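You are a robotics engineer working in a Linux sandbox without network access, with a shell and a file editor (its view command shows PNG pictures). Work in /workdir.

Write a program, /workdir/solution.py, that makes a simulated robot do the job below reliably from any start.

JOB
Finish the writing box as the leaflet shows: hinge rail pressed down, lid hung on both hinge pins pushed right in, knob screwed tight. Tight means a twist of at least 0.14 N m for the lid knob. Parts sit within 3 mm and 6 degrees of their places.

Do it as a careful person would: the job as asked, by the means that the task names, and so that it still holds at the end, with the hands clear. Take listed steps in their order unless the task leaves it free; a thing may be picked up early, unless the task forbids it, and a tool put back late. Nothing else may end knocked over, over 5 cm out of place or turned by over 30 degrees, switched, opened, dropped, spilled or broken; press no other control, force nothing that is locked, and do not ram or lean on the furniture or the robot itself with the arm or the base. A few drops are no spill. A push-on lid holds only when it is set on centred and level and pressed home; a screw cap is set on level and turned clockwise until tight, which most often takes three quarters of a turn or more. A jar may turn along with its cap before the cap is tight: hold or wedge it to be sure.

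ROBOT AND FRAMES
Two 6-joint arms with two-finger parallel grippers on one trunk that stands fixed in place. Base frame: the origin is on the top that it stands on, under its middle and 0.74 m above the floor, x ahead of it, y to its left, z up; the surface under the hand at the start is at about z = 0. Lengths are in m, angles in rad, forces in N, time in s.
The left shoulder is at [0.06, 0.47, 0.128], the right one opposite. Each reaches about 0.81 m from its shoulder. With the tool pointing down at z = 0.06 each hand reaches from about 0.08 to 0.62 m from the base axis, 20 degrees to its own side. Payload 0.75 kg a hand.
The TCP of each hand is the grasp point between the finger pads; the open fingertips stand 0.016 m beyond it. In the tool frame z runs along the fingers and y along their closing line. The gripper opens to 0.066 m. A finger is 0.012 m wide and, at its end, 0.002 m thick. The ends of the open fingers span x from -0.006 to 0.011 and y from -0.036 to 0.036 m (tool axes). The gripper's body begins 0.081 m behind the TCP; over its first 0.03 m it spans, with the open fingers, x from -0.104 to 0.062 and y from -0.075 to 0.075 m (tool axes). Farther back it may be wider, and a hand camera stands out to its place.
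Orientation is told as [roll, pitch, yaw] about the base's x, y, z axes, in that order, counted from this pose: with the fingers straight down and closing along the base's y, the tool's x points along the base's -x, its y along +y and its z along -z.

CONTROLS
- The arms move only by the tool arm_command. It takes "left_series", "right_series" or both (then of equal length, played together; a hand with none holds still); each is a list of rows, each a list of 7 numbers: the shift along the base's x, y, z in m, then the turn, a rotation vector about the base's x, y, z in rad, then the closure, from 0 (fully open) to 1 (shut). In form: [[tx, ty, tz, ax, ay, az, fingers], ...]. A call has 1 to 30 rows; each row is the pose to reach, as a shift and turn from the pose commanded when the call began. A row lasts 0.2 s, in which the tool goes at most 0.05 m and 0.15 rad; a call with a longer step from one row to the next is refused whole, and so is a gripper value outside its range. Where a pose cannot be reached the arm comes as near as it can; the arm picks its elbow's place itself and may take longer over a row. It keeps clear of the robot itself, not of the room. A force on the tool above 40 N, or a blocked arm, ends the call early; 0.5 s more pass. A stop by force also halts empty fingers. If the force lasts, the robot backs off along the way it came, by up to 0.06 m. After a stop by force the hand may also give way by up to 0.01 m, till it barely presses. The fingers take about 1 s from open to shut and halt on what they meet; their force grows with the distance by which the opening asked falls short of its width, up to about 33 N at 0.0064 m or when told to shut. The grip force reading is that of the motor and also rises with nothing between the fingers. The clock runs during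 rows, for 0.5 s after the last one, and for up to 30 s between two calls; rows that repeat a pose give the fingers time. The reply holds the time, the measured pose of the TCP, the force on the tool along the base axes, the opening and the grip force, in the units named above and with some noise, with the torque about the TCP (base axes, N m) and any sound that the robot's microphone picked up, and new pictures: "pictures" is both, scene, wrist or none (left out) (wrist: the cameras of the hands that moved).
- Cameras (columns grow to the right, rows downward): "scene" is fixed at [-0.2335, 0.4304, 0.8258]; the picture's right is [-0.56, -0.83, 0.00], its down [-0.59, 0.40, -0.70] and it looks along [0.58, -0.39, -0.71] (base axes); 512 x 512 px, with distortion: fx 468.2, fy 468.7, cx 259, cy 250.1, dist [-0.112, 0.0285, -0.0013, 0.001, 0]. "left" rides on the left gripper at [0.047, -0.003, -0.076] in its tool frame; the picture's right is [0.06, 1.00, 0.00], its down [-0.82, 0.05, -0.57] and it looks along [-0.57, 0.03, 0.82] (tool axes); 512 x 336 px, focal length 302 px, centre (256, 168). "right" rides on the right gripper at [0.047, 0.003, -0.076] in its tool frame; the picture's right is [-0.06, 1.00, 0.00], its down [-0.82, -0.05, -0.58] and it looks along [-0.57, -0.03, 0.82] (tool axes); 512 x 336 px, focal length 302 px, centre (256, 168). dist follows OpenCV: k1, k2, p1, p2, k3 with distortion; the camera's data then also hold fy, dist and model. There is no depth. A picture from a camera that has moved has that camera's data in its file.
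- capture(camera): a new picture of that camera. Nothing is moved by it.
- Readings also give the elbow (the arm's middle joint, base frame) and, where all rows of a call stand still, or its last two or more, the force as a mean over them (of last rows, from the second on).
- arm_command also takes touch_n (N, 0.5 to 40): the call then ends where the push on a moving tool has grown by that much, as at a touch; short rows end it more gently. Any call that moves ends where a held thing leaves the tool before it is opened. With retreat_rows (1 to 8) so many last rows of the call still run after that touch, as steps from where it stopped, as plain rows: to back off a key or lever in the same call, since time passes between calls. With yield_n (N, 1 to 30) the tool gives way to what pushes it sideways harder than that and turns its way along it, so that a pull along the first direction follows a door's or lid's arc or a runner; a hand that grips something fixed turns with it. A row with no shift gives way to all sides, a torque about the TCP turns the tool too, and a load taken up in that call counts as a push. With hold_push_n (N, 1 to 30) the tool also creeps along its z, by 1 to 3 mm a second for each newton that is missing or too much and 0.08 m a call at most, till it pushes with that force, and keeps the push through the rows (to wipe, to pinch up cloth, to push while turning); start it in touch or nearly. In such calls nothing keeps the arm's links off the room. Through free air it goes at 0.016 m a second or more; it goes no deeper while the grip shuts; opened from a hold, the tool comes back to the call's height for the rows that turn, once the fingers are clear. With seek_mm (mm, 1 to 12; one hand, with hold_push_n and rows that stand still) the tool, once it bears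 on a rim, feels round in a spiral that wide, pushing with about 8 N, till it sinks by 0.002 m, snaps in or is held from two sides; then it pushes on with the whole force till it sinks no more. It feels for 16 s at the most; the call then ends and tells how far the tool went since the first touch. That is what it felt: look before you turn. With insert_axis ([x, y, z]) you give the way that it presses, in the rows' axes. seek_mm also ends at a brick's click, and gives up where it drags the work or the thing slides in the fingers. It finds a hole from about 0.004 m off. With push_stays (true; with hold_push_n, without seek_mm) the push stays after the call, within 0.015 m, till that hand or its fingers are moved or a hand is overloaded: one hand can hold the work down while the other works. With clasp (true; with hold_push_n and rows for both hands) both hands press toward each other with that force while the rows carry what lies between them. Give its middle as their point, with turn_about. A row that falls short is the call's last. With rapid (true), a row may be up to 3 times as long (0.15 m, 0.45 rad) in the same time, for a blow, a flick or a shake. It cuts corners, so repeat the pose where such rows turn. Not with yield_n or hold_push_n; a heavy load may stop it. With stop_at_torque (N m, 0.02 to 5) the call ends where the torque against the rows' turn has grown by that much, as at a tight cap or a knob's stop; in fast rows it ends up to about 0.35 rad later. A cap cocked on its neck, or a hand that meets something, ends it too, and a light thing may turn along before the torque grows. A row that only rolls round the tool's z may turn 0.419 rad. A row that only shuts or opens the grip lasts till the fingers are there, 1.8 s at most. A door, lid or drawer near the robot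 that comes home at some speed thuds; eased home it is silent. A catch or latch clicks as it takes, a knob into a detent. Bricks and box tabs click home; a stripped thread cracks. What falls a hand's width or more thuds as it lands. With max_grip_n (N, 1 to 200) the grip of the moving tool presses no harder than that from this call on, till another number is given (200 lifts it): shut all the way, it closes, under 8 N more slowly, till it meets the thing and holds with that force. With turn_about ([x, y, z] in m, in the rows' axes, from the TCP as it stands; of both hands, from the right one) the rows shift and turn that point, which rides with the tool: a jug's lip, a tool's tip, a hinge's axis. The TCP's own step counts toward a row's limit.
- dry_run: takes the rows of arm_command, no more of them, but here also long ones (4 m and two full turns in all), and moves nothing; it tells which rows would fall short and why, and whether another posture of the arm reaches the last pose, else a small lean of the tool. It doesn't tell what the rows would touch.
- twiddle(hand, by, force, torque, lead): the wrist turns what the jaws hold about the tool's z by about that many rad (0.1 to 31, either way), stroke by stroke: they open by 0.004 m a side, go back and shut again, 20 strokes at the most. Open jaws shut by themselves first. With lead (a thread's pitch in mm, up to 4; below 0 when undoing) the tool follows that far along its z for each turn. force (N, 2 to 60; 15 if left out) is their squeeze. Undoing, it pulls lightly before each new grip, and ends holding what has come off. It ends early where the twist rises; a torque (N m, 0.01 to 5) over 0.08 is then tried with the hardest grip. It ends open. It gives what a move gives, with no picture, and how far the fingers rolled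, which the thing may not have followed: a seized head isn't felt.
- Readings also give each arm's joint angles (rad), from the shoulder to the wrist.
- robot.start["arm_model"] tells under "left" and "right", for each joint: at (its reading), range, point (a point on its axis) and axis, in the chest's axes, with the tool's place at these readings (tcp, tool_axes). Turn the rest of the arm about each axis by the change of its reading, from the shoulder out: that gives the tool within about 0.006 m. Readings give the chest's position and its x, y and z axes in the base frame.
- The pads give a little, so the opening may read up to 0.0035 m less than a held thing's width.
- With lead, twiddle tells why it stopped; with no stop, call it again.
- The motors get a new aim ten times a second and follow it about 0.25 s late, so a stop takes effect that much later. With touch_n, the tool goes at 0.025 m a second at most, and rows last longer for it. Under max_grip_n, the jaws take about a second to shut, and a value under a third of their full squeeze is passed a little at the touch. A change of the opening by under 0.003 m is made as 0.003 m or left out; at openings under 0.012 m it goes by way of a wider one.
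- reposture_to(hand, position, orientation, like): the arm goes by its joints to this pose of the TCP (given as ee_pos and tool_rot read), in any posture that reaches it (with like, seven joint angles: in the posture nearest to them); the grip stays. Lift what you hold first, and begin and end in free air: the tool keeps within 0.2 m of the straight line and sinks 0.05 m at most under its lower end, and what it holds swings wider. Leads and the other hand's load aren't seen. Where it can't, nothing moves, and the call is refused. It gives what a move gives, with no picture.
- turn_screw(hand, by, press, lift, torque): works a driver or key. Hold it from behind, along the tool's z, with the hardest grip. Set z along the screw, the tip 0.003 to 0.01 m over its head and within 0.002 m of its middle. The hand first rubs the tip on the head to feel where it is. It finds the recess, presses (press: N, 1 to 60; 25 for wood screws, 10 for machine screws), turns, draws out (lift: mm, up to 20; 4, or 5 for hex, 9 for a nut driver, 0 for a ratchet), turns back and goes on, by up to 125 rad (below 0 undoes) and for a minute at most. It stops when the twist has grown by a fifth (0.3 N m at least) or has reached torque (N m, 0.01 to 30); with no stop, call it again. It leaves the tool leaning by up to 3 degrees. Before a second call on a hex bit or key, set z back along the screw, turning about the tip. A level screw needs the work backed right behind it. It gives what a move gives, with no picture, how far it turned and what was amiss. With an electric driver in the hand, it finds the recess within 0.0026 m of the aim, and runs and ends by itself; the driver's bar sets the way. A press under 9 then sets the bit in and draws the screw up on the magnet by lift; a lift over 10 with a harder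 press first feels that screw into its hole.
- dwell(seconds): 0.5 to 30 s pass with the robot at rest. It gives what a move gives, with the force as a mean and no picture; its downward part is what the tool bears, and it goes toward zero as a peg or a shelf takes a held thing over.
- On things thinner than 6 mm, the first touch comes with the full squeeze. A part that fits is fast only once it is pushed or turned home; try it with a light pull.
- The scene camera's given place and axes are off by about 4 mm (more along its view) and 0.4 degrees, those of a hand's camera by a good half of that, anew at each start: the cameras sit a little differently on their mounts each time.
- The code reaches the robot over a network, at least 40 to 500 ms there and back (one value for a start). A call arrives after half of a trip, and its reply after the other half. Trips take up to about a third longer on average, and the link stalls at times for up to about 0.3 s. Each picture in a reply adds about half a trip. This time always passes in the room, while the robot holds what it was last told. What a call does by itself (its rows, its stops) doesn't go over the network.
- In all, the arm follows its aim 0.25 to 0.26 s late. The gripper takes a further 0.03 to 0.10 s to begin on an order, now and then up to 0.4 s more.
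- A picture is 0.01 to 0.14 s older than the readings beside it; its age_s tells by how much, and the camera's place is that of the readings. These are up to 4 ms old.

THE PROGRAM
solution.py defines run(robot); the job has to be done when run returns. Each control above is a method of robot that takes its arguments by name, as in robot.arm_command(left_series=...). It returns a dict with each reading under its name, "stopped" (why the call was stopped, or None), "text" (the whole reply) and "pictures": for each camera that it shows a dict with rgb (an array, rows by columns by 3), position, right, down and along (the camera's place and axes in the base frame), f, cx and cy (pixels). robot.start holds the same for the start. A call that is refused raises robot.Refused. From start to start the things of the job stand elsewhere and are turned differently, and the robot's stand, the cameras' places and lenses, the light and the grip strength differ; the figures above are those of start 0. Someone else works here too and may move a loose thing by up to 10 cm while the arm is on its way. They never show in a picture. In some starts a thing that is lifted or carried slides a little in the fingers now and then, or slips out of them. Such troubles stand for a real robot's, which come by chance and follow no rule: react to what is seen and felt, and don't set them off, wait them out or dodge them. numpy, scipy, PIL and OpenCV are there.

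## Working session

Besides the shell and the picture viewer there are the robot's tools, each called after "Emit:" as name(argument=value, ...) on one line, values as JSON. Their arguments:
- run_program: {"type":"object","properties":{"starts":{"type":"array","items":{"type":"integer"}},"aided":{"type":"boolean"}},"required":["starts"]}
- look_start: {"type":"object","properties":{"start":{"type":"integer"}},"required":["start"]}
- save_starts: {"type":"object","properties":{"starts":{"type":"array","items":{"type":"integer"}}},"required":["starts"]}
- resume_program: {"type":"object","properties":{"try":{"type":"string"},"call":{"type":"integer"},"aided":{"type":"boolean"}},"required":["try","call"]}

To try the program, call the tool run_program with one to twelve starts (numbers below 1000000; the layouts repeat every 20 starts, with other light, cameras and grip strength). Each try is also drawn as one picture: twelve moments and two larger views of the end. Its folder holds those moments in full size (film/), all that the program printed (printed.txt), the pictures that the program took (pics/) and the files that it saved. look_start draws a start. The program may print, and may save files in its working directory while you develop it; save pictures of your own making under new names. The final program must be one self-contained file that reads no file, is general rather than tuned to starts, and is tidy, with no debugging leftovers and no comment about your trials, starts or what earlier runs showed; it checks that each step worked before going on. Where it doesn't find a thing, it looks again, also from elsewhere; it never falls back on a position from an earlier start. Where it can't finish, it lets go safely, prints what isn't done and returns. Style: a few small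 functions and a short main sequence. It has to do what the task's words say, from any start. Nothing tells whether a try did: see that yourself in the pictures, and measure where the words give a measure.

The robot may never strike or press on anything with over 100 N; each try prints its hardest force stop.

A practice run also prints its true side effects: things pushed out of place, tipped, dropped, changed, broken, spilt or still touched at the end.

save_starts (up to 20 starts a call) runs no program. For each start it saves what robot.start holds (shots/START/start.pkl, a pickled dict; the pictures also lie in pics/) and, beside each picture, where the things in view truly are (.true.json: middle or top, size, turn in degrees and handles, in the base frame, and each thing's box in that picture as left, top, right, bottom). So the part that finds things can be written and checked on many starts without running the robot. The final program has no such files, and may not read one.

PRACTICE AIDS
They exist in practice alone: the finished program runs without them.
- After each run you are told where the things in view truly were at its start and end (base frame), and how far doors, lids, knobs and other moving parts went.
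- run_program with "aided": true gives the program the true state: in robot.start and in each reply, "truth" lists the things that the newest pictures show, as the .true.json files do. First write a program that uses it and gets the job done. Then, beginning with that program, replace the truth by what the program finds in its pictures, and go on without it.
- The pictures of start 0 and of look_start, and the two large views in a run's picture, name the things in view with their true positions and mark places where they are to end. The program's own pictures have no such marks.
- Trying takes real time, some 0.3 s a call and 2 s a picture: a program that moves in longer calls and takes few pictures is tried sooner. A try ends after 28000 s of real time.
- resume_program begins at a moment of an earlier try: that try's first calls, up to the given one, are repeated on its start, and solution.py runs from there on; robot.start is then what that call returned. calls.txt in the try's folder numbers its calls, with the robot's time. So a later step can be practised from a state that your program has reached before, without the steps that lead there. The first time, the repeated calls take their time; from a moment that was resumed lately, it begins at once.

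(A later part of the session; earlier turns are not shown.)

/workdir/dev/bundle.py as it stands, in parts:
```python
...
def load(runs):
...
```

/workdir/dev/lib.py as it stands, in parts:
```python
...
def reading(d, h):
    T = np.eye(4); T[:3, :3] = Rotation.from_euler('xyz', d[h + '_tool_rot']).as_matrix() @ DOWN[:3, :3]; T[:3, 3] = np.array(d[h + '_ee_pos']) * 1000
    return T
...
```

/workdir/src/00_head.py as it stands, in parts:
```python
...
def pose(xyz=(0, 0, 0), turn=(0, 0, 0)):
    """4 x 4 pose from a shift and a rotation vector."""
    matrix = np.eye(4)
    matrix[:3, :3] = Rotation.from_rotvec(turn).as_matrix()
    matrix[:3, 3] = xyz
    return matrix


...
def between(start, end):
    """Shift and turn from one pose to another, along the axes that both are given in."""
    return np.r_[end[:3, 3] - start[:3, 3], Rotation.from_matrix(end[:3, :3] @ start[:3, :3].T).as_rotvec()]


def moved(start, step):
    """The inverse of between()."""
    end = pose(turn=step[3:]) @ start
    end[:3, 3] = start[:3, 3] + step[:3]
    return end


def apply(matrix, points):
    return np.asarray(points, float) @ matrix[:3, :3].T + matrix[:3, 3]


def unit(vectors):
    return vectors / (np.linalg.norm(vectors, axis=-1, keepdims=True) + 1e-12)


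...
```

```bash
cd /workdir; cat > dev/kin.py <<'EOF'
class Kin:
    def __init__(s, start, h):
        m = start['arm_model'][h]; keep = [0, 1, 3, 4, 5, 6]; s.keep = keep
        s.at = np.array(m['at'])[keep]; s.point = (np.array(m['point'])[keep] + start['chest position']) * 1000; s.axis = unit(np.array(m['axis'])[keep])
        s.T = np.eye(4); s.T[:3, :3] = Rotation.from_matrix(np.array(m['tool_axes']).T).as_matrix(); s.T[:3, 3] = (np.array(m['tcp']) + start['chest position']) * 1000
    def fk(s, q):
        M = np.eye(4); P = []; A = []
        for p, a, d in zip(s.point, s.axis, q - s.at):
            P.append(apply(M, p)); A.append(M[:3, :3] @ a); M = M @ pose(p) @ pose(turn=a * d) @ pose(-p)
        T = M @ s.T
        return T, np.c_[np.cross(A, T[:3, 3] - np.array(P)), A].T
    def ik(s, T, q):
        for _ in range(8):
            F, J = s.fk(q); q = q + np.linalg.solve(J, between(F, T))
        return q
EOF
cat > /tmp/t6.py <<'EOF'
exec(open('/workdir/dev/lib.py').read()); exec(open('/workdir/dev/kin.py').read())
start, log = pickle.load(open('runs/006_start1/log.pkl', 'rb'))
np.set_printoptions(precision=1, suppress=True, linewidth=220, sign=' ', floatmode='fixed')
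for h in ('left',):
    K = Kin(start, h); T0 = reading(log[0], h); C = T0.copy(); q0 = np.array(log[0][h + '_joint angles'])[K.keep]; print(q0, K.ik(T0, q0) - q0)
    qs = K.ik(T0, q0)
    for i, d in enumerate(log):
        if d['tag'] != 'dwell': r = np.array(d['rows'][-1][:6]) * (1000, 1000, 1000, 1, 1, 1); C = moved(C, r)
        T = reading(d, h); qc = K.ik(C, q0); q = K.ik(T, q0); J = K.fk(q)[1]
        tau = J.T @ np.r_[np.array(d[h + '_ft_force']) / 1000, d[h + '_wrist_torque']]
        if i < 73 and i % 2 == 0 or 144 < i < 152: print(i, d['tag'], between(T0, C)[:3], between(T0, T)[:3], 'dq', (q - qs) * 1000, 'qc-q', (qc - q) * 1000, 'tau', tau * 10)
EOF
python3 /tmp/t6.py
```

```text
[ 1.0  0.3  1.5  0.2  1.5  0.9] [-0.0 -0.0 -0.0  0.0 -0.0 -0.0]
0  [ 0.0  0.0  0.0] [ 0.0  0.0  0.0] dq [ 0.0  0.0  0.0  0.0  0.0  0.0] qc-q [ 0.0  0.0  0.0  0.0  0.0  0.0] tau [ 3.6  4.0 13.4 -0.3  7.3 -0.3]
2 ax0 [ 4.0  0.0  0.0] [ 2.1 -0.1 -0.7] dq [-3.8  6.0 -6.6 -0.7  3.2 -1.5] qc-q [-3.6  1.4 -4.8 -0.6  2.2 -4.7] tau [ 3.6  5.4 17.6 -1.0  9.4 -0.0]
4 ax0 [ 8.0  0.0  0.0] [ 6.0 -0.2  0.1] dq [-12.0  12.6 -19.2   0.7  10.2  -8.5] qc-q [-2.7  2.3 -3.8 -3.2  0.5 -4.0] tau [ 0.7  2.8 13.8 -1.2  8.0 -0.1]
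6 ax0 [ 12.0   0.0   0.0] [ 9.7 -0.6 -0.3] dq [-18.3  21.0 -31.0  -0.3  14.6 -13.8] qc-q [-3.7  1.5 -3.9 -3.3  1.6 -4.8] tau [ 6.1  3.3 16.0  0.9  9.5 -0.2]
8 ax0 [ 8.0  0.0  0.0] [ 9.8 -0.6 -0.3] dq [-18.6  21.0 -30.8  -0.0  14.3 -12.2] qc-q [ 3.8 -6.0  7.8 -2.4 -3.5 -0.3] tau [-3.2 -6.6 -9.9 -0.4 -3.4  0.0]
10 ax0 [ 4.0  0.0  0.0] [ 6.0 -0.7 -3.1] dq [-11.2  21.7 -21.6   0.5  10.9  -6.2] qc-q [  3.8 -14.3  10.2  -1.7  -5.6  -0.1] tau [ 0.8 -1.2 -9.6  1.5 -5.6  0.0]
12 ax0 [ 0.0  0.0  0.0] [ 2.0 -0.5 -5.6] dq [-3.7 19.2 -8.7  0.8  4.3 -0.1] qc-q [  3.7 -19.2   8.7  -0.8  -4.3   0.1] tau [ -6.3  -4.2 -16.5  -1.4  -9.5  -0.1]
14 ax0 [-4.0  0.0  0.0] [-1.9 -0.1 -7.9] dq [ 4.1 16.7  3.4 -0.4 -1.2  5.7] qc-q [  3.3 -24.0   7.7   1.7  -4.0   0.7] tau [ -2.6  -2.0 -17.3   0.2 -11.2  -0.1]
16 ax0 [-8.0  0.0  0.0] [-5.7  0.4 -7.9] dq [10.6  8.4 16.2  0.8 -6.9 10.9] qc-q [  4.4 -22.9   6.0   1.7  -3.5   1.9] tau [ -5.3   0.3 -16.6  -1.4 -11.7  -0.2]
18 ax0 [-12.0   0.0   0.0] [-9.9 -0.2 -7.5] dq [ 19.2   2.3  24.3   2.3 -10.5  18.7] qc-q [  3.4 -23.8   8.6   1.4  -5.0   0.6] tau [ -3.8  -0.9 -16.1  -0.9 -10.7  -0.1]
20 ax0 [-8.0  0.0  0.0] [-9.3 -0.1 -7.0] dq [ 17.5   1.5  23.7   3.1 -10.4  17.2] qc-q [ -2.5 -16.0  -1.6  -0.7   0.0  -4.4] tau [ 0.2  7.1  6.3 -1.1 -0.3  0.1]
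22 ax0 [-4.0  0.0  0.0] [-5.9 -0.7 -3.2] dq [11.0  0.4 11.7  3.7 -4.4  8.8] qc-q [-3.6 -7.7 -0.5 -2.5 -0.9 -2.5] tau [ 4.3  7.4 12.8  0.3  4.6 -0.1]
24 ax0 [ 0.0  0.0  0.0] [-2.4 -0.6 -0.8] dq [ 4.3  1.9  0.8  2.7  2.4  5.3] qc-q [-4.3 -1.9 -0.8 -2.7 -2.4 -5.3] tau [ 2.4  0.8 12.0 -0.0  8.0 -0.0]
26 ax1 [ 0.0  4.0  0.0] [-1.0  1.6 -2.5] dq [-1.5  1.1  8.1  3.0 -1.0 -1.7] qc-q [ -3.5 -12.1   8.7  -3.6  -3.8  -4.2] tau [-4.7  0.0 -4.4 -1.6 -2.9 -0.0]
28 ax1 [ 0.0  8.0  0.0] [-0.9  5.4 -6.0] dq [-6.6 -0.4 23.6  2.6 -5.4 -7.6] qc-q [ -3.5 -21.4   9.8  -3.9  -4.0  -4.3] tau [  0.5  -1.7 -14.1   2.3  -8.9   0.1]
30 ax1 [  0.0  12.0   0.0] [-0.5  9.8 -6.8] dq [-13.5  -7.3  37.7   2.7  -5.9 -13.8] qc-q [ -1.7 -25.3  11.9  -4.7  -7.9  -4.1] tau [ -3.3  -0.4 -17.3   0.7 -11.7   0.4]
32 ax1 [ 0.0  8.0  0.0] [-0.4  9.5 -6.1] dq [-12.9  -8.5  36.6   1.8  -6.1 -15.5] qc-q [  2.8 -13.4  -3.3  -3.2  -3.2   3.7] tau [-1.5  4.7  6.9 -0.9  2.6 -0.1]
34 ax1 [ 0.0  4.0  0.0] [ 0.4  5.5 -2.0] dq [-8.8 -9.1 21.7  1.3 -5.5 -6.3] qc-q [ 3.8 -1.9 -4.9 -2.0  0.7  0.4] tau [ 0.8  4.9 14.5 -1.2  7.3 -0.2]
36 ax1 [ 0.0  0.0  0.0] [ 1.2  1.4  0.5] dq [-4.9 -2.9  2.8  1.4 -0.2 -0.1] qc-q [ 4.9  2.9 -2.8 -1.4  0.2  0.1] tau [-1.3  2.6 14.7 -2.5  8.8  0.1]
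38 ax1 [ 0.0 -4.0  0.0] [ 0.7 -2.8  0.0] dq [  1.6   9.0 -13.7   1.4   4.3   5.3] qc-q [ 3.3  2.0 -3.3 -0.8  0.6  0.6] tau [ 3.0  4.6 18.7 -1.2 10.6  0.3]
40 ax1 [ 0.0 -8.0  0.0] [ 0.9 -6.8  0.1] dq [  6.5  20.1 -31.4   1.3   9.2  11.3] qc-q [ 3.3  2.2 -3.1  0.0  0.8  0.5] tau [ 1.6  0.8 13.5 -1.1  8.9  0.2]
42 ax1 [  0.0 -12.0   0.0] [  1.3 -10.7   0.5] dq [ 10.3  31.2 -50.1   2.0  15.5  18.4] qc-q [ 4.3  2.4 -2.0 -0.1 -0.2 -0.8] tau [ 4.8  1.7 14.3 -0.2  9.3 -0.2]
44 ax1 [ 0.0 -8.0  0.0] [ 0.7 -9.6 -1.5] dq [ 10.1  32.2 -44.2   2.1  14.0  15.8] qc-q [-0.3 -9.9  9.7 -0.8 -4.0 -4.0] tau [ -0.2  -4.4 -11.7   1.2  -5.9   0.3]
46 ax1 [ 0.0 -4.0  0.0] [-0.6 -6.3 -6.5] dq [  7.9  31.8 -25.1   3.3   6.5  10.7] qc-q [ -2.9 -20.7   8.0  -2.6  -1.6  -4.8] tau [ -5.0   1.7 -13.4  -0.9 -10.4   0.4]
48 ax1 [ 0.0  0.0  0.0] [-0.6 -1.6 -8.6] dq [ 1.6 24.1 -5.1  3.7  0.9  3.9] qc-q [ -1.6 -24.1   5.1  -3.7  -0.9  -3.9] tau [ -3.9   3.2 -15.0   0.3 -11.9   0.3]
50 ax2 [ 0.0  0.0  4.0] [-1.4 -0.7 -6.9] dq [ 1.7 22.8 -8.0  4.2 11.0  2.8] qc-q [ -1.7 -26.0  -0.8  -4.4   0.7  -0.4] tau [-1.8  8.5  0.4 -1.4 -5.4 -0.2]
52 ax2 [ 0.0  0.0  8.0] [-1.2 -0.5 -2.9] dq [  1.3  19.7 -17.0   3.4  23.7   4.9] qc-q [ -1.3 -26.0  -0.8  -3.7  -0.1  -0.1] tau [ 1.9  8.4  3.4 -0.1 -2.7  0.3]
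54 ax2 [  0.0   0.0  12.0] [-1.1 -0.7  0.7] dq [  1.2  16.0 -23.8   3.6  31.8   7.0] qc-q [ -1.2 -25.2  -3.2  -4.1   3.6   0.2] tau [-4.3  8.8 -0.9 -2.0 -6.5  0.4]
56 ax2 [ 0.0  0.0  8.0] [-0.5 -1.5  1.5] dq [  0.9  14.7 -25.2   4.0  28.7   7.3] qc-q [ -0.9 -21.0   7.4  -4.3  -5.1  -2.5] tau [ -2.4  -1.1 -10.4  -0.2  -6.1   0.0]
58 ax2 [ 0.0  0.0  4.0] [ 0.5 -2.1  0.3] dq [  0.2  12.9 -19.5   3.1  15.8   6.0] qc-q [ -0.2 -16.1  10.7  -3.3  -4.0  -3.6] tau [  3.5  -3.5 -12.4   3.5  -6.5   0.4]
60 ax2 [ 0.0  0.0 -0.0] [-0.1 -1.6 -2.9] dq [ 1.1 12.6 -8.2  2.6  4.3  4.7] qc-q [ -1.1 -12.6   8.2  -2.6  -4.3  -4.7] tau [-1.4  2.5 -2.4 -0.7 -2.4 -0.1]
62 ax2 [ 0.0  0.0 -4.0] [ 0.1 -1.5 -5.3] dq [ 0.5 12.3  0.1  2.8 -7.1  2.6] qc-q [-0.5 -9.0  8.5 -2.6 -4.6 -4.9] tau [ 2.9 -3.6 -8.1  2.3 -3.1  0.2]
64 ax2 [ 0.0  0.0 -8.0] [ 0.2 -1.6 -7.7] dq [  0.3  12.0   8.5   3.5 -19.1  -0.3] qc-q [-0.3 -5.1  8.5 -3.0 -4.2 -4.4] tau [-2.1 -5.6 -8.8 -0.0 -2.9  0.3]
66 ax2 [  0.0   0.0 -12.0] [  0.3  -1.4 -10.4] dq [ -0.3  12.6  16.7   4.0 -29.9  -2.7] qc-q [ 0.3 -2.1  8.4 -3.2 -5.1 -4.4] tau [ 1.0 -3.8 -5.2  1.0 -1.1  0.1]
68 ax2 [ 0.0  0.0 -8.0] [ -0.7  -0.1 -10.4] dq [ -0.3  12.5  17.8   4.5 -23.0  -3.1] qc-q [ 0.3 -5.6 -0.8 -4.0 -0.3 -1.7] tau [ 6.5  3.1 10.4  1.7  5.2 -0.1]
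70 ax2 [ 0.0  0.0 -4.0] [-1.0  0.2 -8.3] dq [  0.4  11.5  12.3   3.2 -13.4  -2.9] qc-q [-0.4 -8.2 -3.7 -3.0  1.7  0.5] tau [ 1.5  4.7  7.8 -0.1  2.8  0.4]
72 ax2 [ 0.0  0.0 -0.0] [-0.9  0.1 -5.7] dq [-0.3 11.8  3.3  4.3 -1.6 -1.0] qc-q [  0.3 -11.8  -3.3  -4.3   1.6   1.0] tau [ 2.0  5.1  8.4 -0.3  2.6 -0.5]
145 dwell [ 0.0  0.0 -0.0] [ 0.7 -0.9 -1.8] dq [-1.5  6.1 -2.6  2.7 -1.9  0.5] qc-q [ 1.5 -6.1  2.6 -2.7  1.9 -0.5] tau [-2.6 -4.3 -8.6 -0.7 -3.5 -0.1]
146 dwell [ 0.0  0.0 -0.0] [ 0.4 -0.7 -2.0] dq [-1.1  5.1 -0.5  2.8 -3.1  0.6] qc-q [ 1.1 -5.1  0.5 -2.8  3.1 -0.6] tau [ 4.4 -1.5 -4.0  2.3 -1.9 -0.4]
147 rand [ 0.5 -0.5  2.6] [ 0.5 -0.1 -0.9] dq [-0.7  6.0 -5.6 -0.4  5.7 14.7] qc-q [ 4.3 -9.7  0.7 -8.0 -3.9 -1.1] tau [ 1.3  3.8 14.4 -0.2  7.9  0.2]
148 rand [ 5.7  3.3 -0.3] [ 5.0  1.2 -7.9] dq [-10.3   3.2  20.7  -1.8 -35.6  -2.8] qc-q [ -2.3 -23.9   8.0  -4.0  -3.4  -7.8] tau [ -2.6   1.9 -15.3   1.1 -11.6   0.1]
149 rand [-3.6  2.4 -5.2] [ -1.4   2.2 -12.5] dq [  1.1 -17.0  66.1  -0.6 -77.7  -6.5] qc-q [  5.8 -24.9  10.4  -3.2  -7.6  -0.0] tau [ -5.3   0.8 -14.6  -1.9 -10.2  -0.2]
150 rand [-1.9  6.6 -5.8] [ -0.4   6.6 -12.5] dq [  4.5 -20.3  69.1 -25.0 -67.9  16.4] qc-q [  5.4 -21.0   6.2  -4.6  -4.5  -3.3] tau [-6.5  4.1 -5.9 -2.5 -7.6  0.1]
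151 rand [ 1.7  6.9 -8.7] [  0.9   5.6 -16.1] dq [  3.7 -24.0  85.5 -25.2 -98.8   7.8] qc-q [ -2.6 -22.8   7.2  -1.4  -4.7  -5.1] tau [ -1.9   3.3 -14.7   0.9 -11.5   0.3]
```

```bash
cd /workdir; ls; ls src dev runs; cat src/00_head.py src/10_solid.py
```

```text
dev
pics
runs
shots
solution.py
src
start0
dev:
P.json
base0.py
bundle.py
kin.py
lib.py
mont.py
pmodel.py
zoom.py

runs:
002_start18
003_start0
004_start9
005_start1
005_start11
005_start18
005_start5
006_start1

src:
00_head.py
10_solid.py
20_model.py
30_vision.py
"""Assembles the writing box: partition, hinge rail, lid, hinge pins, knob and pen rest.

Everything is located by fitting the edges of 3-D models to the pictures. Lengths are in
millimetres; "the board's frame" has its origin on the table under the middle of the parts board.
"""
import cv2
import numpy as np
from scipy.spatial import ConvexHull
from scipy.spatial.transform import Rotation

DEG = np.pi / 180


# ---------------------------------------------------------------- poses

def pose(xyz=(0, 0, 0), turn=(0, 0, 0)):
    """4 x 4 pose from a shift and a rotation vector."""
    matrix = np.eye(4)
    matrix[:3, :3] = Rotation.from_rotvec(turn).as_matrix()
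    matrix[:3, 3] = xyz
    return matrix


def shift(x=0.0, y=0.0, z=0.0):
    return pose((x, y, z))


def spin(axis, degrees):
    return pose(turn=np.eye(3)["xyz".index(axis)] * degrees * DEG)


def inv(matrix):
    return np.linalg.inv(matrix)


def six(matrix):
    """Shift and rotation vector of a pose."""
    return np.r_[matrix[:3, 3], Rotation.from_matrix(matrix[:3, :3]).as_rotvec()]


def between(start, end):
    """Shift and turn from one pose to another, along the axes that both are given in."""
    return np.r_[end[:3, 3] - start[:3, 3], Rotation.from_matrix(end[:3, :3] @ start[:3, :3].T).as_rotvec()]


def moved(start, step):
    """The inverse of between()."""
    end = pose(turn=step[3:]) @ start
    end[:3, 3] = start[:3, 3] + step[:3]
    return end


def apply(matrix, points):
    return np.asarray(points, float) @ matrix[:3, :3].T + matrix[:3, 3]


def unit(vectors):
    return vectors / (np.linalg.norm(vectors, axis=-1, keepdims=True) + 1e-12)


def spread(mm, degrees):
    """Covariance of a pose from standard deviations (one number, or one for each axis)."""
    return np.diag(np.r_[np.broadcast_to(mm, 3), np.broadcast_to(degrees, 3) * DEG] ** 2)


# ---------------------------------------------------------------- shapes

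COLOURS = {"table": (105, 135, 155), "board": (98, 70, 62), "wood": (235, 185, 115), "pine": (250, 220, 160),
           "grey": (150, 150, 132), "steel": (185, 182, 178), "brass": (215, 165, 60), "yellow": (245, 205, 70),
           "red": (160, 82, 50), "hole": (50, 36, 28), "finger": (42, 39, 37), "unknown": (1, 1, 1)}
MATERIALS = list(COLOURS)
PALETTE = np.array(list(COLOURS.values()), float)
UNKNOWN = MATERIALS.index("unknown")


class Solid:
    """The convex hull of some points, with its faces and its edges."""

    def __init__(self, points, material):
        self.points = points = np.array(points, float)
        self.material = MATERIALS.index(material)
        hull = ConvexHull(points)
        self.planes = hull.equations[np.unique(hull.equations.round(4) + 0.0, axis=0, return_index=True)[1]]
        self.centre = (points.min(0) + points.max(0)) / 2
        self.radius = np.linalg.norm(points - self.centre, axis=1).max()
        normals = hull.equations[:, :3]
        self.edges = [(*points[np.delete(hull.simplices[face], corner)], normals[face], normals[other])
                      for face, others in enumerate(hull.neighbors) for corner, other in enumerate(others)
                      if face < other and normals[face] @ normals[other] < 0.9995 and material != "unknown"]


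def block(material, xs, ys, zs):
    return Solid([(x, y, z) for x in xs for y in ys for z in zs], material)


def lathe(material, axis, centre, profile, sides=24):
    """A turned solid; the profile lists (place along the axis, radius)."""
    angles = np.arange(sides) * 2 * np.pi / sides
    rings = [(r * np.cos(a), r * np.sin(a), along) for along, r in profile for a in angles]
    return Solid(np.roll(rings, "zxy".index(axis), axis=1) + centre, material)


def rod(material, axis, centre, ends, radius, sides=24):
    return lathe(material, axis, centre, [(end, radius) for end in ends], sides)


class Shape:
    """Some solids, with points strewn along their edges."""

    def __init__(self, solids, spacing=1.0):
        self.solids = solids
        self.centres = np.array([solid.centre for solid in solids])
        self.radii = np.array([solid.radius for solid in solids])
        rows = []
        for index, solid in enumerate(solids):
            for a, b, first, second in solid.edges:
                length = np.linalg.norm(b - a)
                count = int(np.ceil(length / spacing))
                line = len(rows) if length > 3 else -1 - index
                rows += [np.r_[a + (b - a) * (k + 0.5) / count, (b - a) / count, first, second, line, index]
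                         for k in range(count)]
        rows = np.array(rows).reshape(-1, 14)
        self.points, self.steps, self.first, self.second = np.split(rows[:, :12], 4, axis=1)
        self.line, self.solid = rows[:, 12:].T.astype(int)
        self.sharp = (self.first * self.second).sum(1) < 0.6

    def outline(self, eye):
        """Indices of the edge points that face an eye or lie on the silhouette that it sees."""
        sight = eye - self.points
        first, second = (sight * self.first).sum(1) > 0, (sight * self.second).sum(1) > 0
        return np.flatnonzero((first != second) | (first & second & self.sharp))

    def cast(self, eye, rays):
        """Distance, material and normal where each unit ray first meets the shape."""
        distance, material, normal = np.full(len(rays), np.inf), np.zeros(len(rays), int), np.zeros((len(rays), 3))
        offsets = self.centres - eye
        along = offsets @ rays.T
        near = (offsets ** 2).sum(1)[:, None] - along ** 2 < self.radii[:, None] ** 2
        for solid, chosen in zip(self.solids, near):
            chosen = np.flatnonzero(chosen)
            if len(chosen):
                slope = rays[chosen] @ solid.planes[:, :3].T + 1e-12
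                reach = -(solid.planes[:, :3] @ eye + solid.planes[:, 3]) / slope
                entries = np.where(slope < 0, reach, -np.inf)
                face, entry = entries.argmax(1), entries.max(1)
                hit = (entry > 0) & (entry < np.where(slope > 0, reach, np.inf).min(1)) & (entry < distance[chosen])
                distance[chosen[hit]], material[chosen[hit]] = entry[hit], solid.material
                normal[chosen[hit]] = solid.planes[face[hit], :3]
        return distance, material, normal


class Frame:
    """A pose within a parent frame, its uncertainty along its own axes, and the shape that it carries."""

    def __init__(self, name, parent, placed, shape=None, cov=None):
        self.name, self.parent, self.pose, self.shape, self.cov = name, parent, placed, shape, cov

    def chain(self):
        return [self] + (self.parent.chain() if self.parent else [])

    def world(self):
        return self.parent.world() @ self.pose if self.parent else self.pose

    def attach(self, parent):
        """Changes the parent without moving."""
        self.parent, self.pose = parent, inv(parent.world()) @ self.world()
```

```bash
cd /workdir; cat src/20_model.py src/30_vision.py
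```

```text
# ---------------------------------------------------------------- the things
SIDES = (-1, 1)
def bench():
    s = [block("table", (-600, 600), (-900, 900), (-20, 0)), block("board", (-160, 160), (-360, 360), (0, 15))]
    s[0].edges = []
    s += [block("wood", (-105, 15), (-95, 95), (15, 23))]
    s += [block("wood", (-105, 15), (83 * k, 95 * k), (15, 65)) for k in SIDES]
    s += [block("wood", xs, (-95, 95), (15, 65)) for xs in ((-105, -93), (3, 15))]
    return Shape(s, 1.5)
def partition(): return Shape([block("wood", (-51.5, 51.5), (-3, 3), (0, 42))])
def rail(): return Shape([block("pine", (-16, 20), (-95, 95), (0, 8))])
def rest(): return Shape([block("red", (-10, 10), (-40, 40), (0, 15))])
def pin(): return Shape([rod("brass", "y", (0, 0, 0), (-48, 0), 2), rod("brass", "y", (0, 0, 0), (0, 10), 5)])
def finger(side):
    def hull(m, pts): return Solid(np.array(pts) * (1, side, 1), m)
    return Shape([hull("finger", [(8.3, 0, 13.5), (-1.7, 0, 13.5), (8.3, 1.3, 13.5), (-1.7, 1.3, 13.5), (24, 7.7, -62), (-27, 7.7, -62), (24, 31, -62), (-27, 31, -62)]),
       hull("unknown", [(x, y, z) for x, z in ((19, -41), (27, -46), (31, -55), (31, -80), (0, -80), (0, -41)) for y in (6, 36)])])
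# ---------------------------------------------------------------- fitting shapes to pictures

def features(rgb):
    """Two hues and a brightness, little changed by shade."""
    logs = np.log(np.maximum(rgb, 0) + 14.0)
    return logs @ np.array([[2.0, 0, 0.2], [-2.0, 2.0, 0.3], [0, -2.0, 0.1]], np.float32)


class View:
    """A picture and the frame of the camera that took it (x right, y down, z along)."""

    def __init__(self, frame, picture):
        self.frame = frame
        self.rgb = cv2.GaussianBlur(picture["rgb"].astype(np.float32), (0, 0), 0.6)
        self.focal = np.array([picture["f"], picture.get("fy", picture["f"])])
        self.centre = np.array([picture["cx"], picture["cy"]]) - 0.5
        self.dist = np.array(picture.get("dist", np.zeros(5)), float)
        self.size = np.array(self.rgb.shape[1::-1])

    def distort(self, xy):
        if not self.dist.any():
            return xy
        k1, k2, p1, p2, k3 = self.dist
        x, y = xy[..., 0], xy[..., 1]
        r2 = x * x + y * y
        bulge = 1 + np.minimum(r2, 1) * (k1 + np.minimum(r2, 1) * (k2 + np.minimum(r2, 1) * k3))
        return np.stack([x * bulge + 2 * p1 * x * y + p2 * (r2 + 2 * x * x),
                         y * bulge + 2 * p2 * x * y + p1 * (r2 + 2 * y * y)], -1)

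    def pixels(self, points, placed=np.eye(4)):
        local = apply(inv(self.frame.world()) @ placed, points)
        return self.distort(local[..., :2] / np.maximum(local[..., 2:], 1.0)) * self.focal + self.centre

    def rays(self, pixels):
        wanted = xy = (np.asarray(pixels, float) - self.centre) / self.focal
        for _ in range(4):
            xy = xy + wanted - self.distort(xy)
        return unit(np.c_[xy, np.ones(len(xy))]) @ self.frame.world()[:3, :3].T

    def eye(self):
        return self.frame.world()[:3, 3]

    def on_level(self, pixels, z):
        """Where the rays through some pixels meet a horizontal plane."""
        rays = self.rays(pixels)
        return self.eye() + rays * (z - self.eye()[2]) / np.minimum(rays[:, 2:], -1e-3)

    def inside(self, pixels, margin=4):
        return ((pixels > margin) & (pixels < self.size - 1 - margin)).all(-1)

    def sample(self, pixels):
        pixels = pixels.astype(np.float32)
        return cv2.remap(self.rgb, pixels[..., 0], pixels[..., 1], cv2.INTER_CUBIC, borderMode=cv2.BORDER_REPLICATE)


def cast(bodies, eye, rays):
    """Distance, material and normal where each ray first meets one of the bodies."""
    distance, material, normal = np.full(len(rays), np.inf), np.full(len(rays), UNKNOWN), np.zeros((len(rays), 3))
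    for body in bodies:
        placed = body.world()
        far, kind, facing = body.shape.cast(apply(inv(placed), eye), rays @ placed[:3, :3])
        hit = far < distance
        distance[hit], material[hit], normal[hit] = far[hit], kind[hit], facing[hit] @ placed[:3, :3].T
    return distance, material, normal


class Edges:
    """The edge points of some bodies that should show in a view, and the contrast expected across them."""

    def __init__(self, view, bodies, wanted, gap=3.0):
        self.view = view
        columns = zip(*(self.strew(body, bodies.index(body), gap) for body in wanted))
        self.owner, self.index, self.line, self.points, self.pixels, self.normal = map(np.concatenate, columns)
        offsets = np.array([0, -2.2, -0.8, 0.8, 2.2])[:, None, None]
        rays = view.rays((self.pixels + offsets * self.normal).reshape(-1, 2))
        distance, material, facing = (a.reshape(5, len(self.pixels), *a.shape[1:]) for a in cast(bodies, view.eye(), rays))
        colour = features(PALETTE[material] * (0.7 + 0.3 * facing[..., 2:]))
        self.contrast = colour[3] - colour[2]
        depth = np.linalg.norm(self.points - view.eye(), axis=1)
        keep = ((distance[0] > depth - 0.4) & (distance.min(0) > 0.85 * depth) & (material[1:] != UNKNOWN).all(0)
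                & (material[1] == material[2]) & (material[3] == material[4])
                & (np.linalg.norm(self.contrast, axis=1) > 0.1))
        for name in ("owner", "index", "line", "points", "pixels", "normal", "contrast"):
            setattr(self, name, getattr(self, name)[keep])
        _, group, counts = np.unique(self.owner * 1000003 + self.line, return_inverse=True, return_counts=True)
        self.weight = 1 / (2 + counts[group] * gap / 15)

    def strew(self, body, owner, gap):
        """Edge points of one body, about gap pixels apart."""
        view, shape, placed = self.view, body.shape, body.world()
        index = shape.outline(apply(inv(placed), view.eye()))
        pixels = view.pixels(shape.points[index], placed)
        index, pixels = index[view.inside(pixels)], pixels[view.inside(pixels)]
        along = view.pixels(shape.points[index] + shape.steps[index], placed) - pixels
        passed = np.cumsum(np.minimum(np.linalg.norm(along, axis=1) / gap, 1)).astype(int)
        keep = np.diff(passed, prepend=0) > 0
        index, normal = index[keep], unit(along[keep])[:, ::-1] * (-1, 1)
        return np.full(len(index), owner), index, shape.line[index], apply(placed, shape.points[index]), pixels[keep], normal

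    def measure(self, reach, count=5):
        """The likeliest places of each edge along its normal, up to reach pixels off, and their strengths."""
        stride = 0.5 if reach < 8 else 1.0
        steps = np.arange(-reach - 2, reach + 2.1, stride)
        line = self.pixels[:, None] + steps[:, None] * self.normal[:, None]
        tangent = (self.normal[:, ::-1] * (1, -1))[:, None]
        rgb = np.mean([self.view.sample(line + side * tangent) for side in (-1.5, 0, 1.5)], axis=0)
        slope = np.linalg.norm(np.gradient(rgb, stride, axis=1), axis=2)
        change = np.gradient(features(rgb), stride, axis=1)
        agrees = np.clip((unit(change) * unit(self.contrast)[:, None]).sum(2) * 1.6, 0, 1)
        relative = slope / (0.05 * rgb.mean(2) + 4)
        before, peak, after = slope[:, :-2], slope[:, 1:-1], slope[:, 2:]
        strength = (agrees * relative ** 2 / (relative ** 2 + 1))[:, 1:-1] * (peak > before) * (peak >= after)
        strength *= self.view.inside(line[:, 1:-1], 1.5)
        place = steps[1:-1] + stride * 0.5 * (after - before) / np.maximum(2 * peak - before - after, 1e-6)
        best = np.argsort(-strength * np.exp(-0.5 * (steps[1:-1] / (reach + 2)) ** 2), axis=1)[:, :count]
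        self.strength = np.take_along_axis(strength, best, 1)
        self.place = np.where(self.strength > 0, np.take_along_axis(place, best, 1), 1e3)

    def jacobian(self, bodies, free):
        """How far each edge point moves along its normal as the free frames move."""
        camera = self.view.frame.world()
        local = apply(inv(camera), self.points)
        scaled = self.normal * self.view.focal / local[:, 2:]
        pull = np.c_[scaled, -(scaled * local[:, :2]).sum(1) / local[:, 2]] @ camera[:3, :3].T
        blocks = []
        for frame in free:
            placed = frame.world()
            sign = np.array([frame in body.chain() for body in bodies], int) - (frame in self.view.frame.chain())
            twist = np.cross(self.points - placed[:3, 3], pull)
            blocks.append(np.c_[pull @ placed[:3, :3], twist @ placed[:3, :3]] * sign[self.owner, None])
        return np.hstack(blocks)


def match(place, strength, moves, sigma):
    """How well each candidate place agrees with the edge points after they have moved."""
    return strength * np.exp(-0.5 * ((place - moves[..., None]) / sigma) ** 2)


def anneal(jacobian, place, strength, weight, mean, cov, rng):
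    """Searches a wide prior for the step that puts most edge points on edges."""
    chosen = rng.permutation(len(place))[:350]
    jacobian, place, strength = (a[chosen].astype(np.float32) for a in (jacobian, place, strength))
    weight = np.sqrt(weight[chosen]) * np.sqrt(len(weight) / len(chosen))
    root, information = np.linalg.cholesky(cov), inv(cov)
    wide = np.sqrt(np.median(((jacobian @ root) ** 2).sum(1)))
    steps = mean[None]
    for scale in (1.2, 0.6, 0.35, 0.2, 0.1):
        tries = steps[rng.integers(len(steps), size=600)] + scale * rng.normal(size=(600, len(mean))) @ root.T
        steps = np.vstack([steps, tries])
        fits = match(place, strength, (steps @ jacobian.T).astype(np.float32), max(1.5, 0.35 * scale * wide)).max(2) @ weight
        steps = steps[np.argsort(0.5 * (((steps - mean) @ information) * (steps - mean)).sum(1) - fits)[:15]]
    return steps[0]


def settle(jacobian, place, strength, weight, mean, cov, step, sigmas):
    """Refines a step by robust least squares; returns it with its covariance."""
    information = inv(cov)
    for sigma in sigmas:
        odds = match(place, strength, jacobian @ step, sigma)
        total = odds.sum(1) + 1e-9
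        trust = weight * total / (total + 0.15) * np.minimum(total, 1) ** 0.5 / (0.5 * sigma) ** 2
        normal = jacobian.T @ (jacobian * trust[:, None]) + information
        step = np.linalg.solve(normal, jacobian.T @ (trust * (odds * place).sum(1) / total) + information @ mean)
    return step, inv(normal)


def fit(views, bodies, free, wanted=None, rounds=3, seed=0):
    """Moves the free frames until the wanted bodies' edges lie on the pictures' edges.

    Returns, for each view and wanted body, how many of its edge points were found and looked for.
    """
    wanted = wanted or bodies
    rng = np.random.default_rng(seed)
    priors = [frame.pose for frame in free]
    cov = np.zeros((6 * len(free), 6 * len(free)))
    for k, frame in enumerate(free):
        cov[6 * k:6 * k + 6, 6 * k:6 * k + 6] = frame.cov
    doubt, tally = cov, {}
    for stage in range(rounds):
        seen = [edges for edges in (Edges(view, bodies, wanted) for view in views) if len(edges.pixels)]
        if not seen:
            return {}
        jacobian = np.vstack([edges.jacobian(bodies, free) for edges in seen])
        wide = np.sqrt(np.percentile(((jacobian @ doubt) * jacobian).sum(1), 90))
        for edges in seen:
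            edges.measure(int(np.clip(3 * wide, 3 if stage == rounds - 1 else 7, 60)))
        found = [np.concatenate([getattr(edges, name) for edges in seen]) for name in ("place", "strength", "weight")]
        mean = np.concatenate([six(inv(frame.pose) @ prior) for frame, prior in zip(free, priors)])
        step = anneal(jacobian, *found, mean, cov, rng) if stage == 0 and wide > 2.5 else np.zeros(len(mean))
        sigmas = np.geomspace(*((4, 1.5), (2.5, 0.9), (1.2, 0.7))[min(stage, 1) + (stage == rounds - 1)], 8)
        step, posterior = settle(jacobian, *found, mean, cov, step, sigmas)
        doubt = posterior + 0.02 * cov
        for frame, part in zip(free, step.reshape(-1, 6)):
            frame.pose = frame.pose @ pose(part[:3], part[3:])
    for k, frame in enumerate(free):
        frame.cov = posterior[6 * k:6 * k + 6, 6 * k:6 * k + 6]
    agreement = np.minimum(2 * match(*found[:2], jacobian @ step, 1.2).max(1), 1)
    for edges, good in zip(seen, np.split(agreement, np.cumsum([len(edges.pixels) for edges in seen]))):
        for owner in np.unique(edges.owner):
            tally[edges.view, bodies[owner]] = np.array([good[edges.owner == owner].sum(), (edges.owner == owner).sum()])
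    return tally
```

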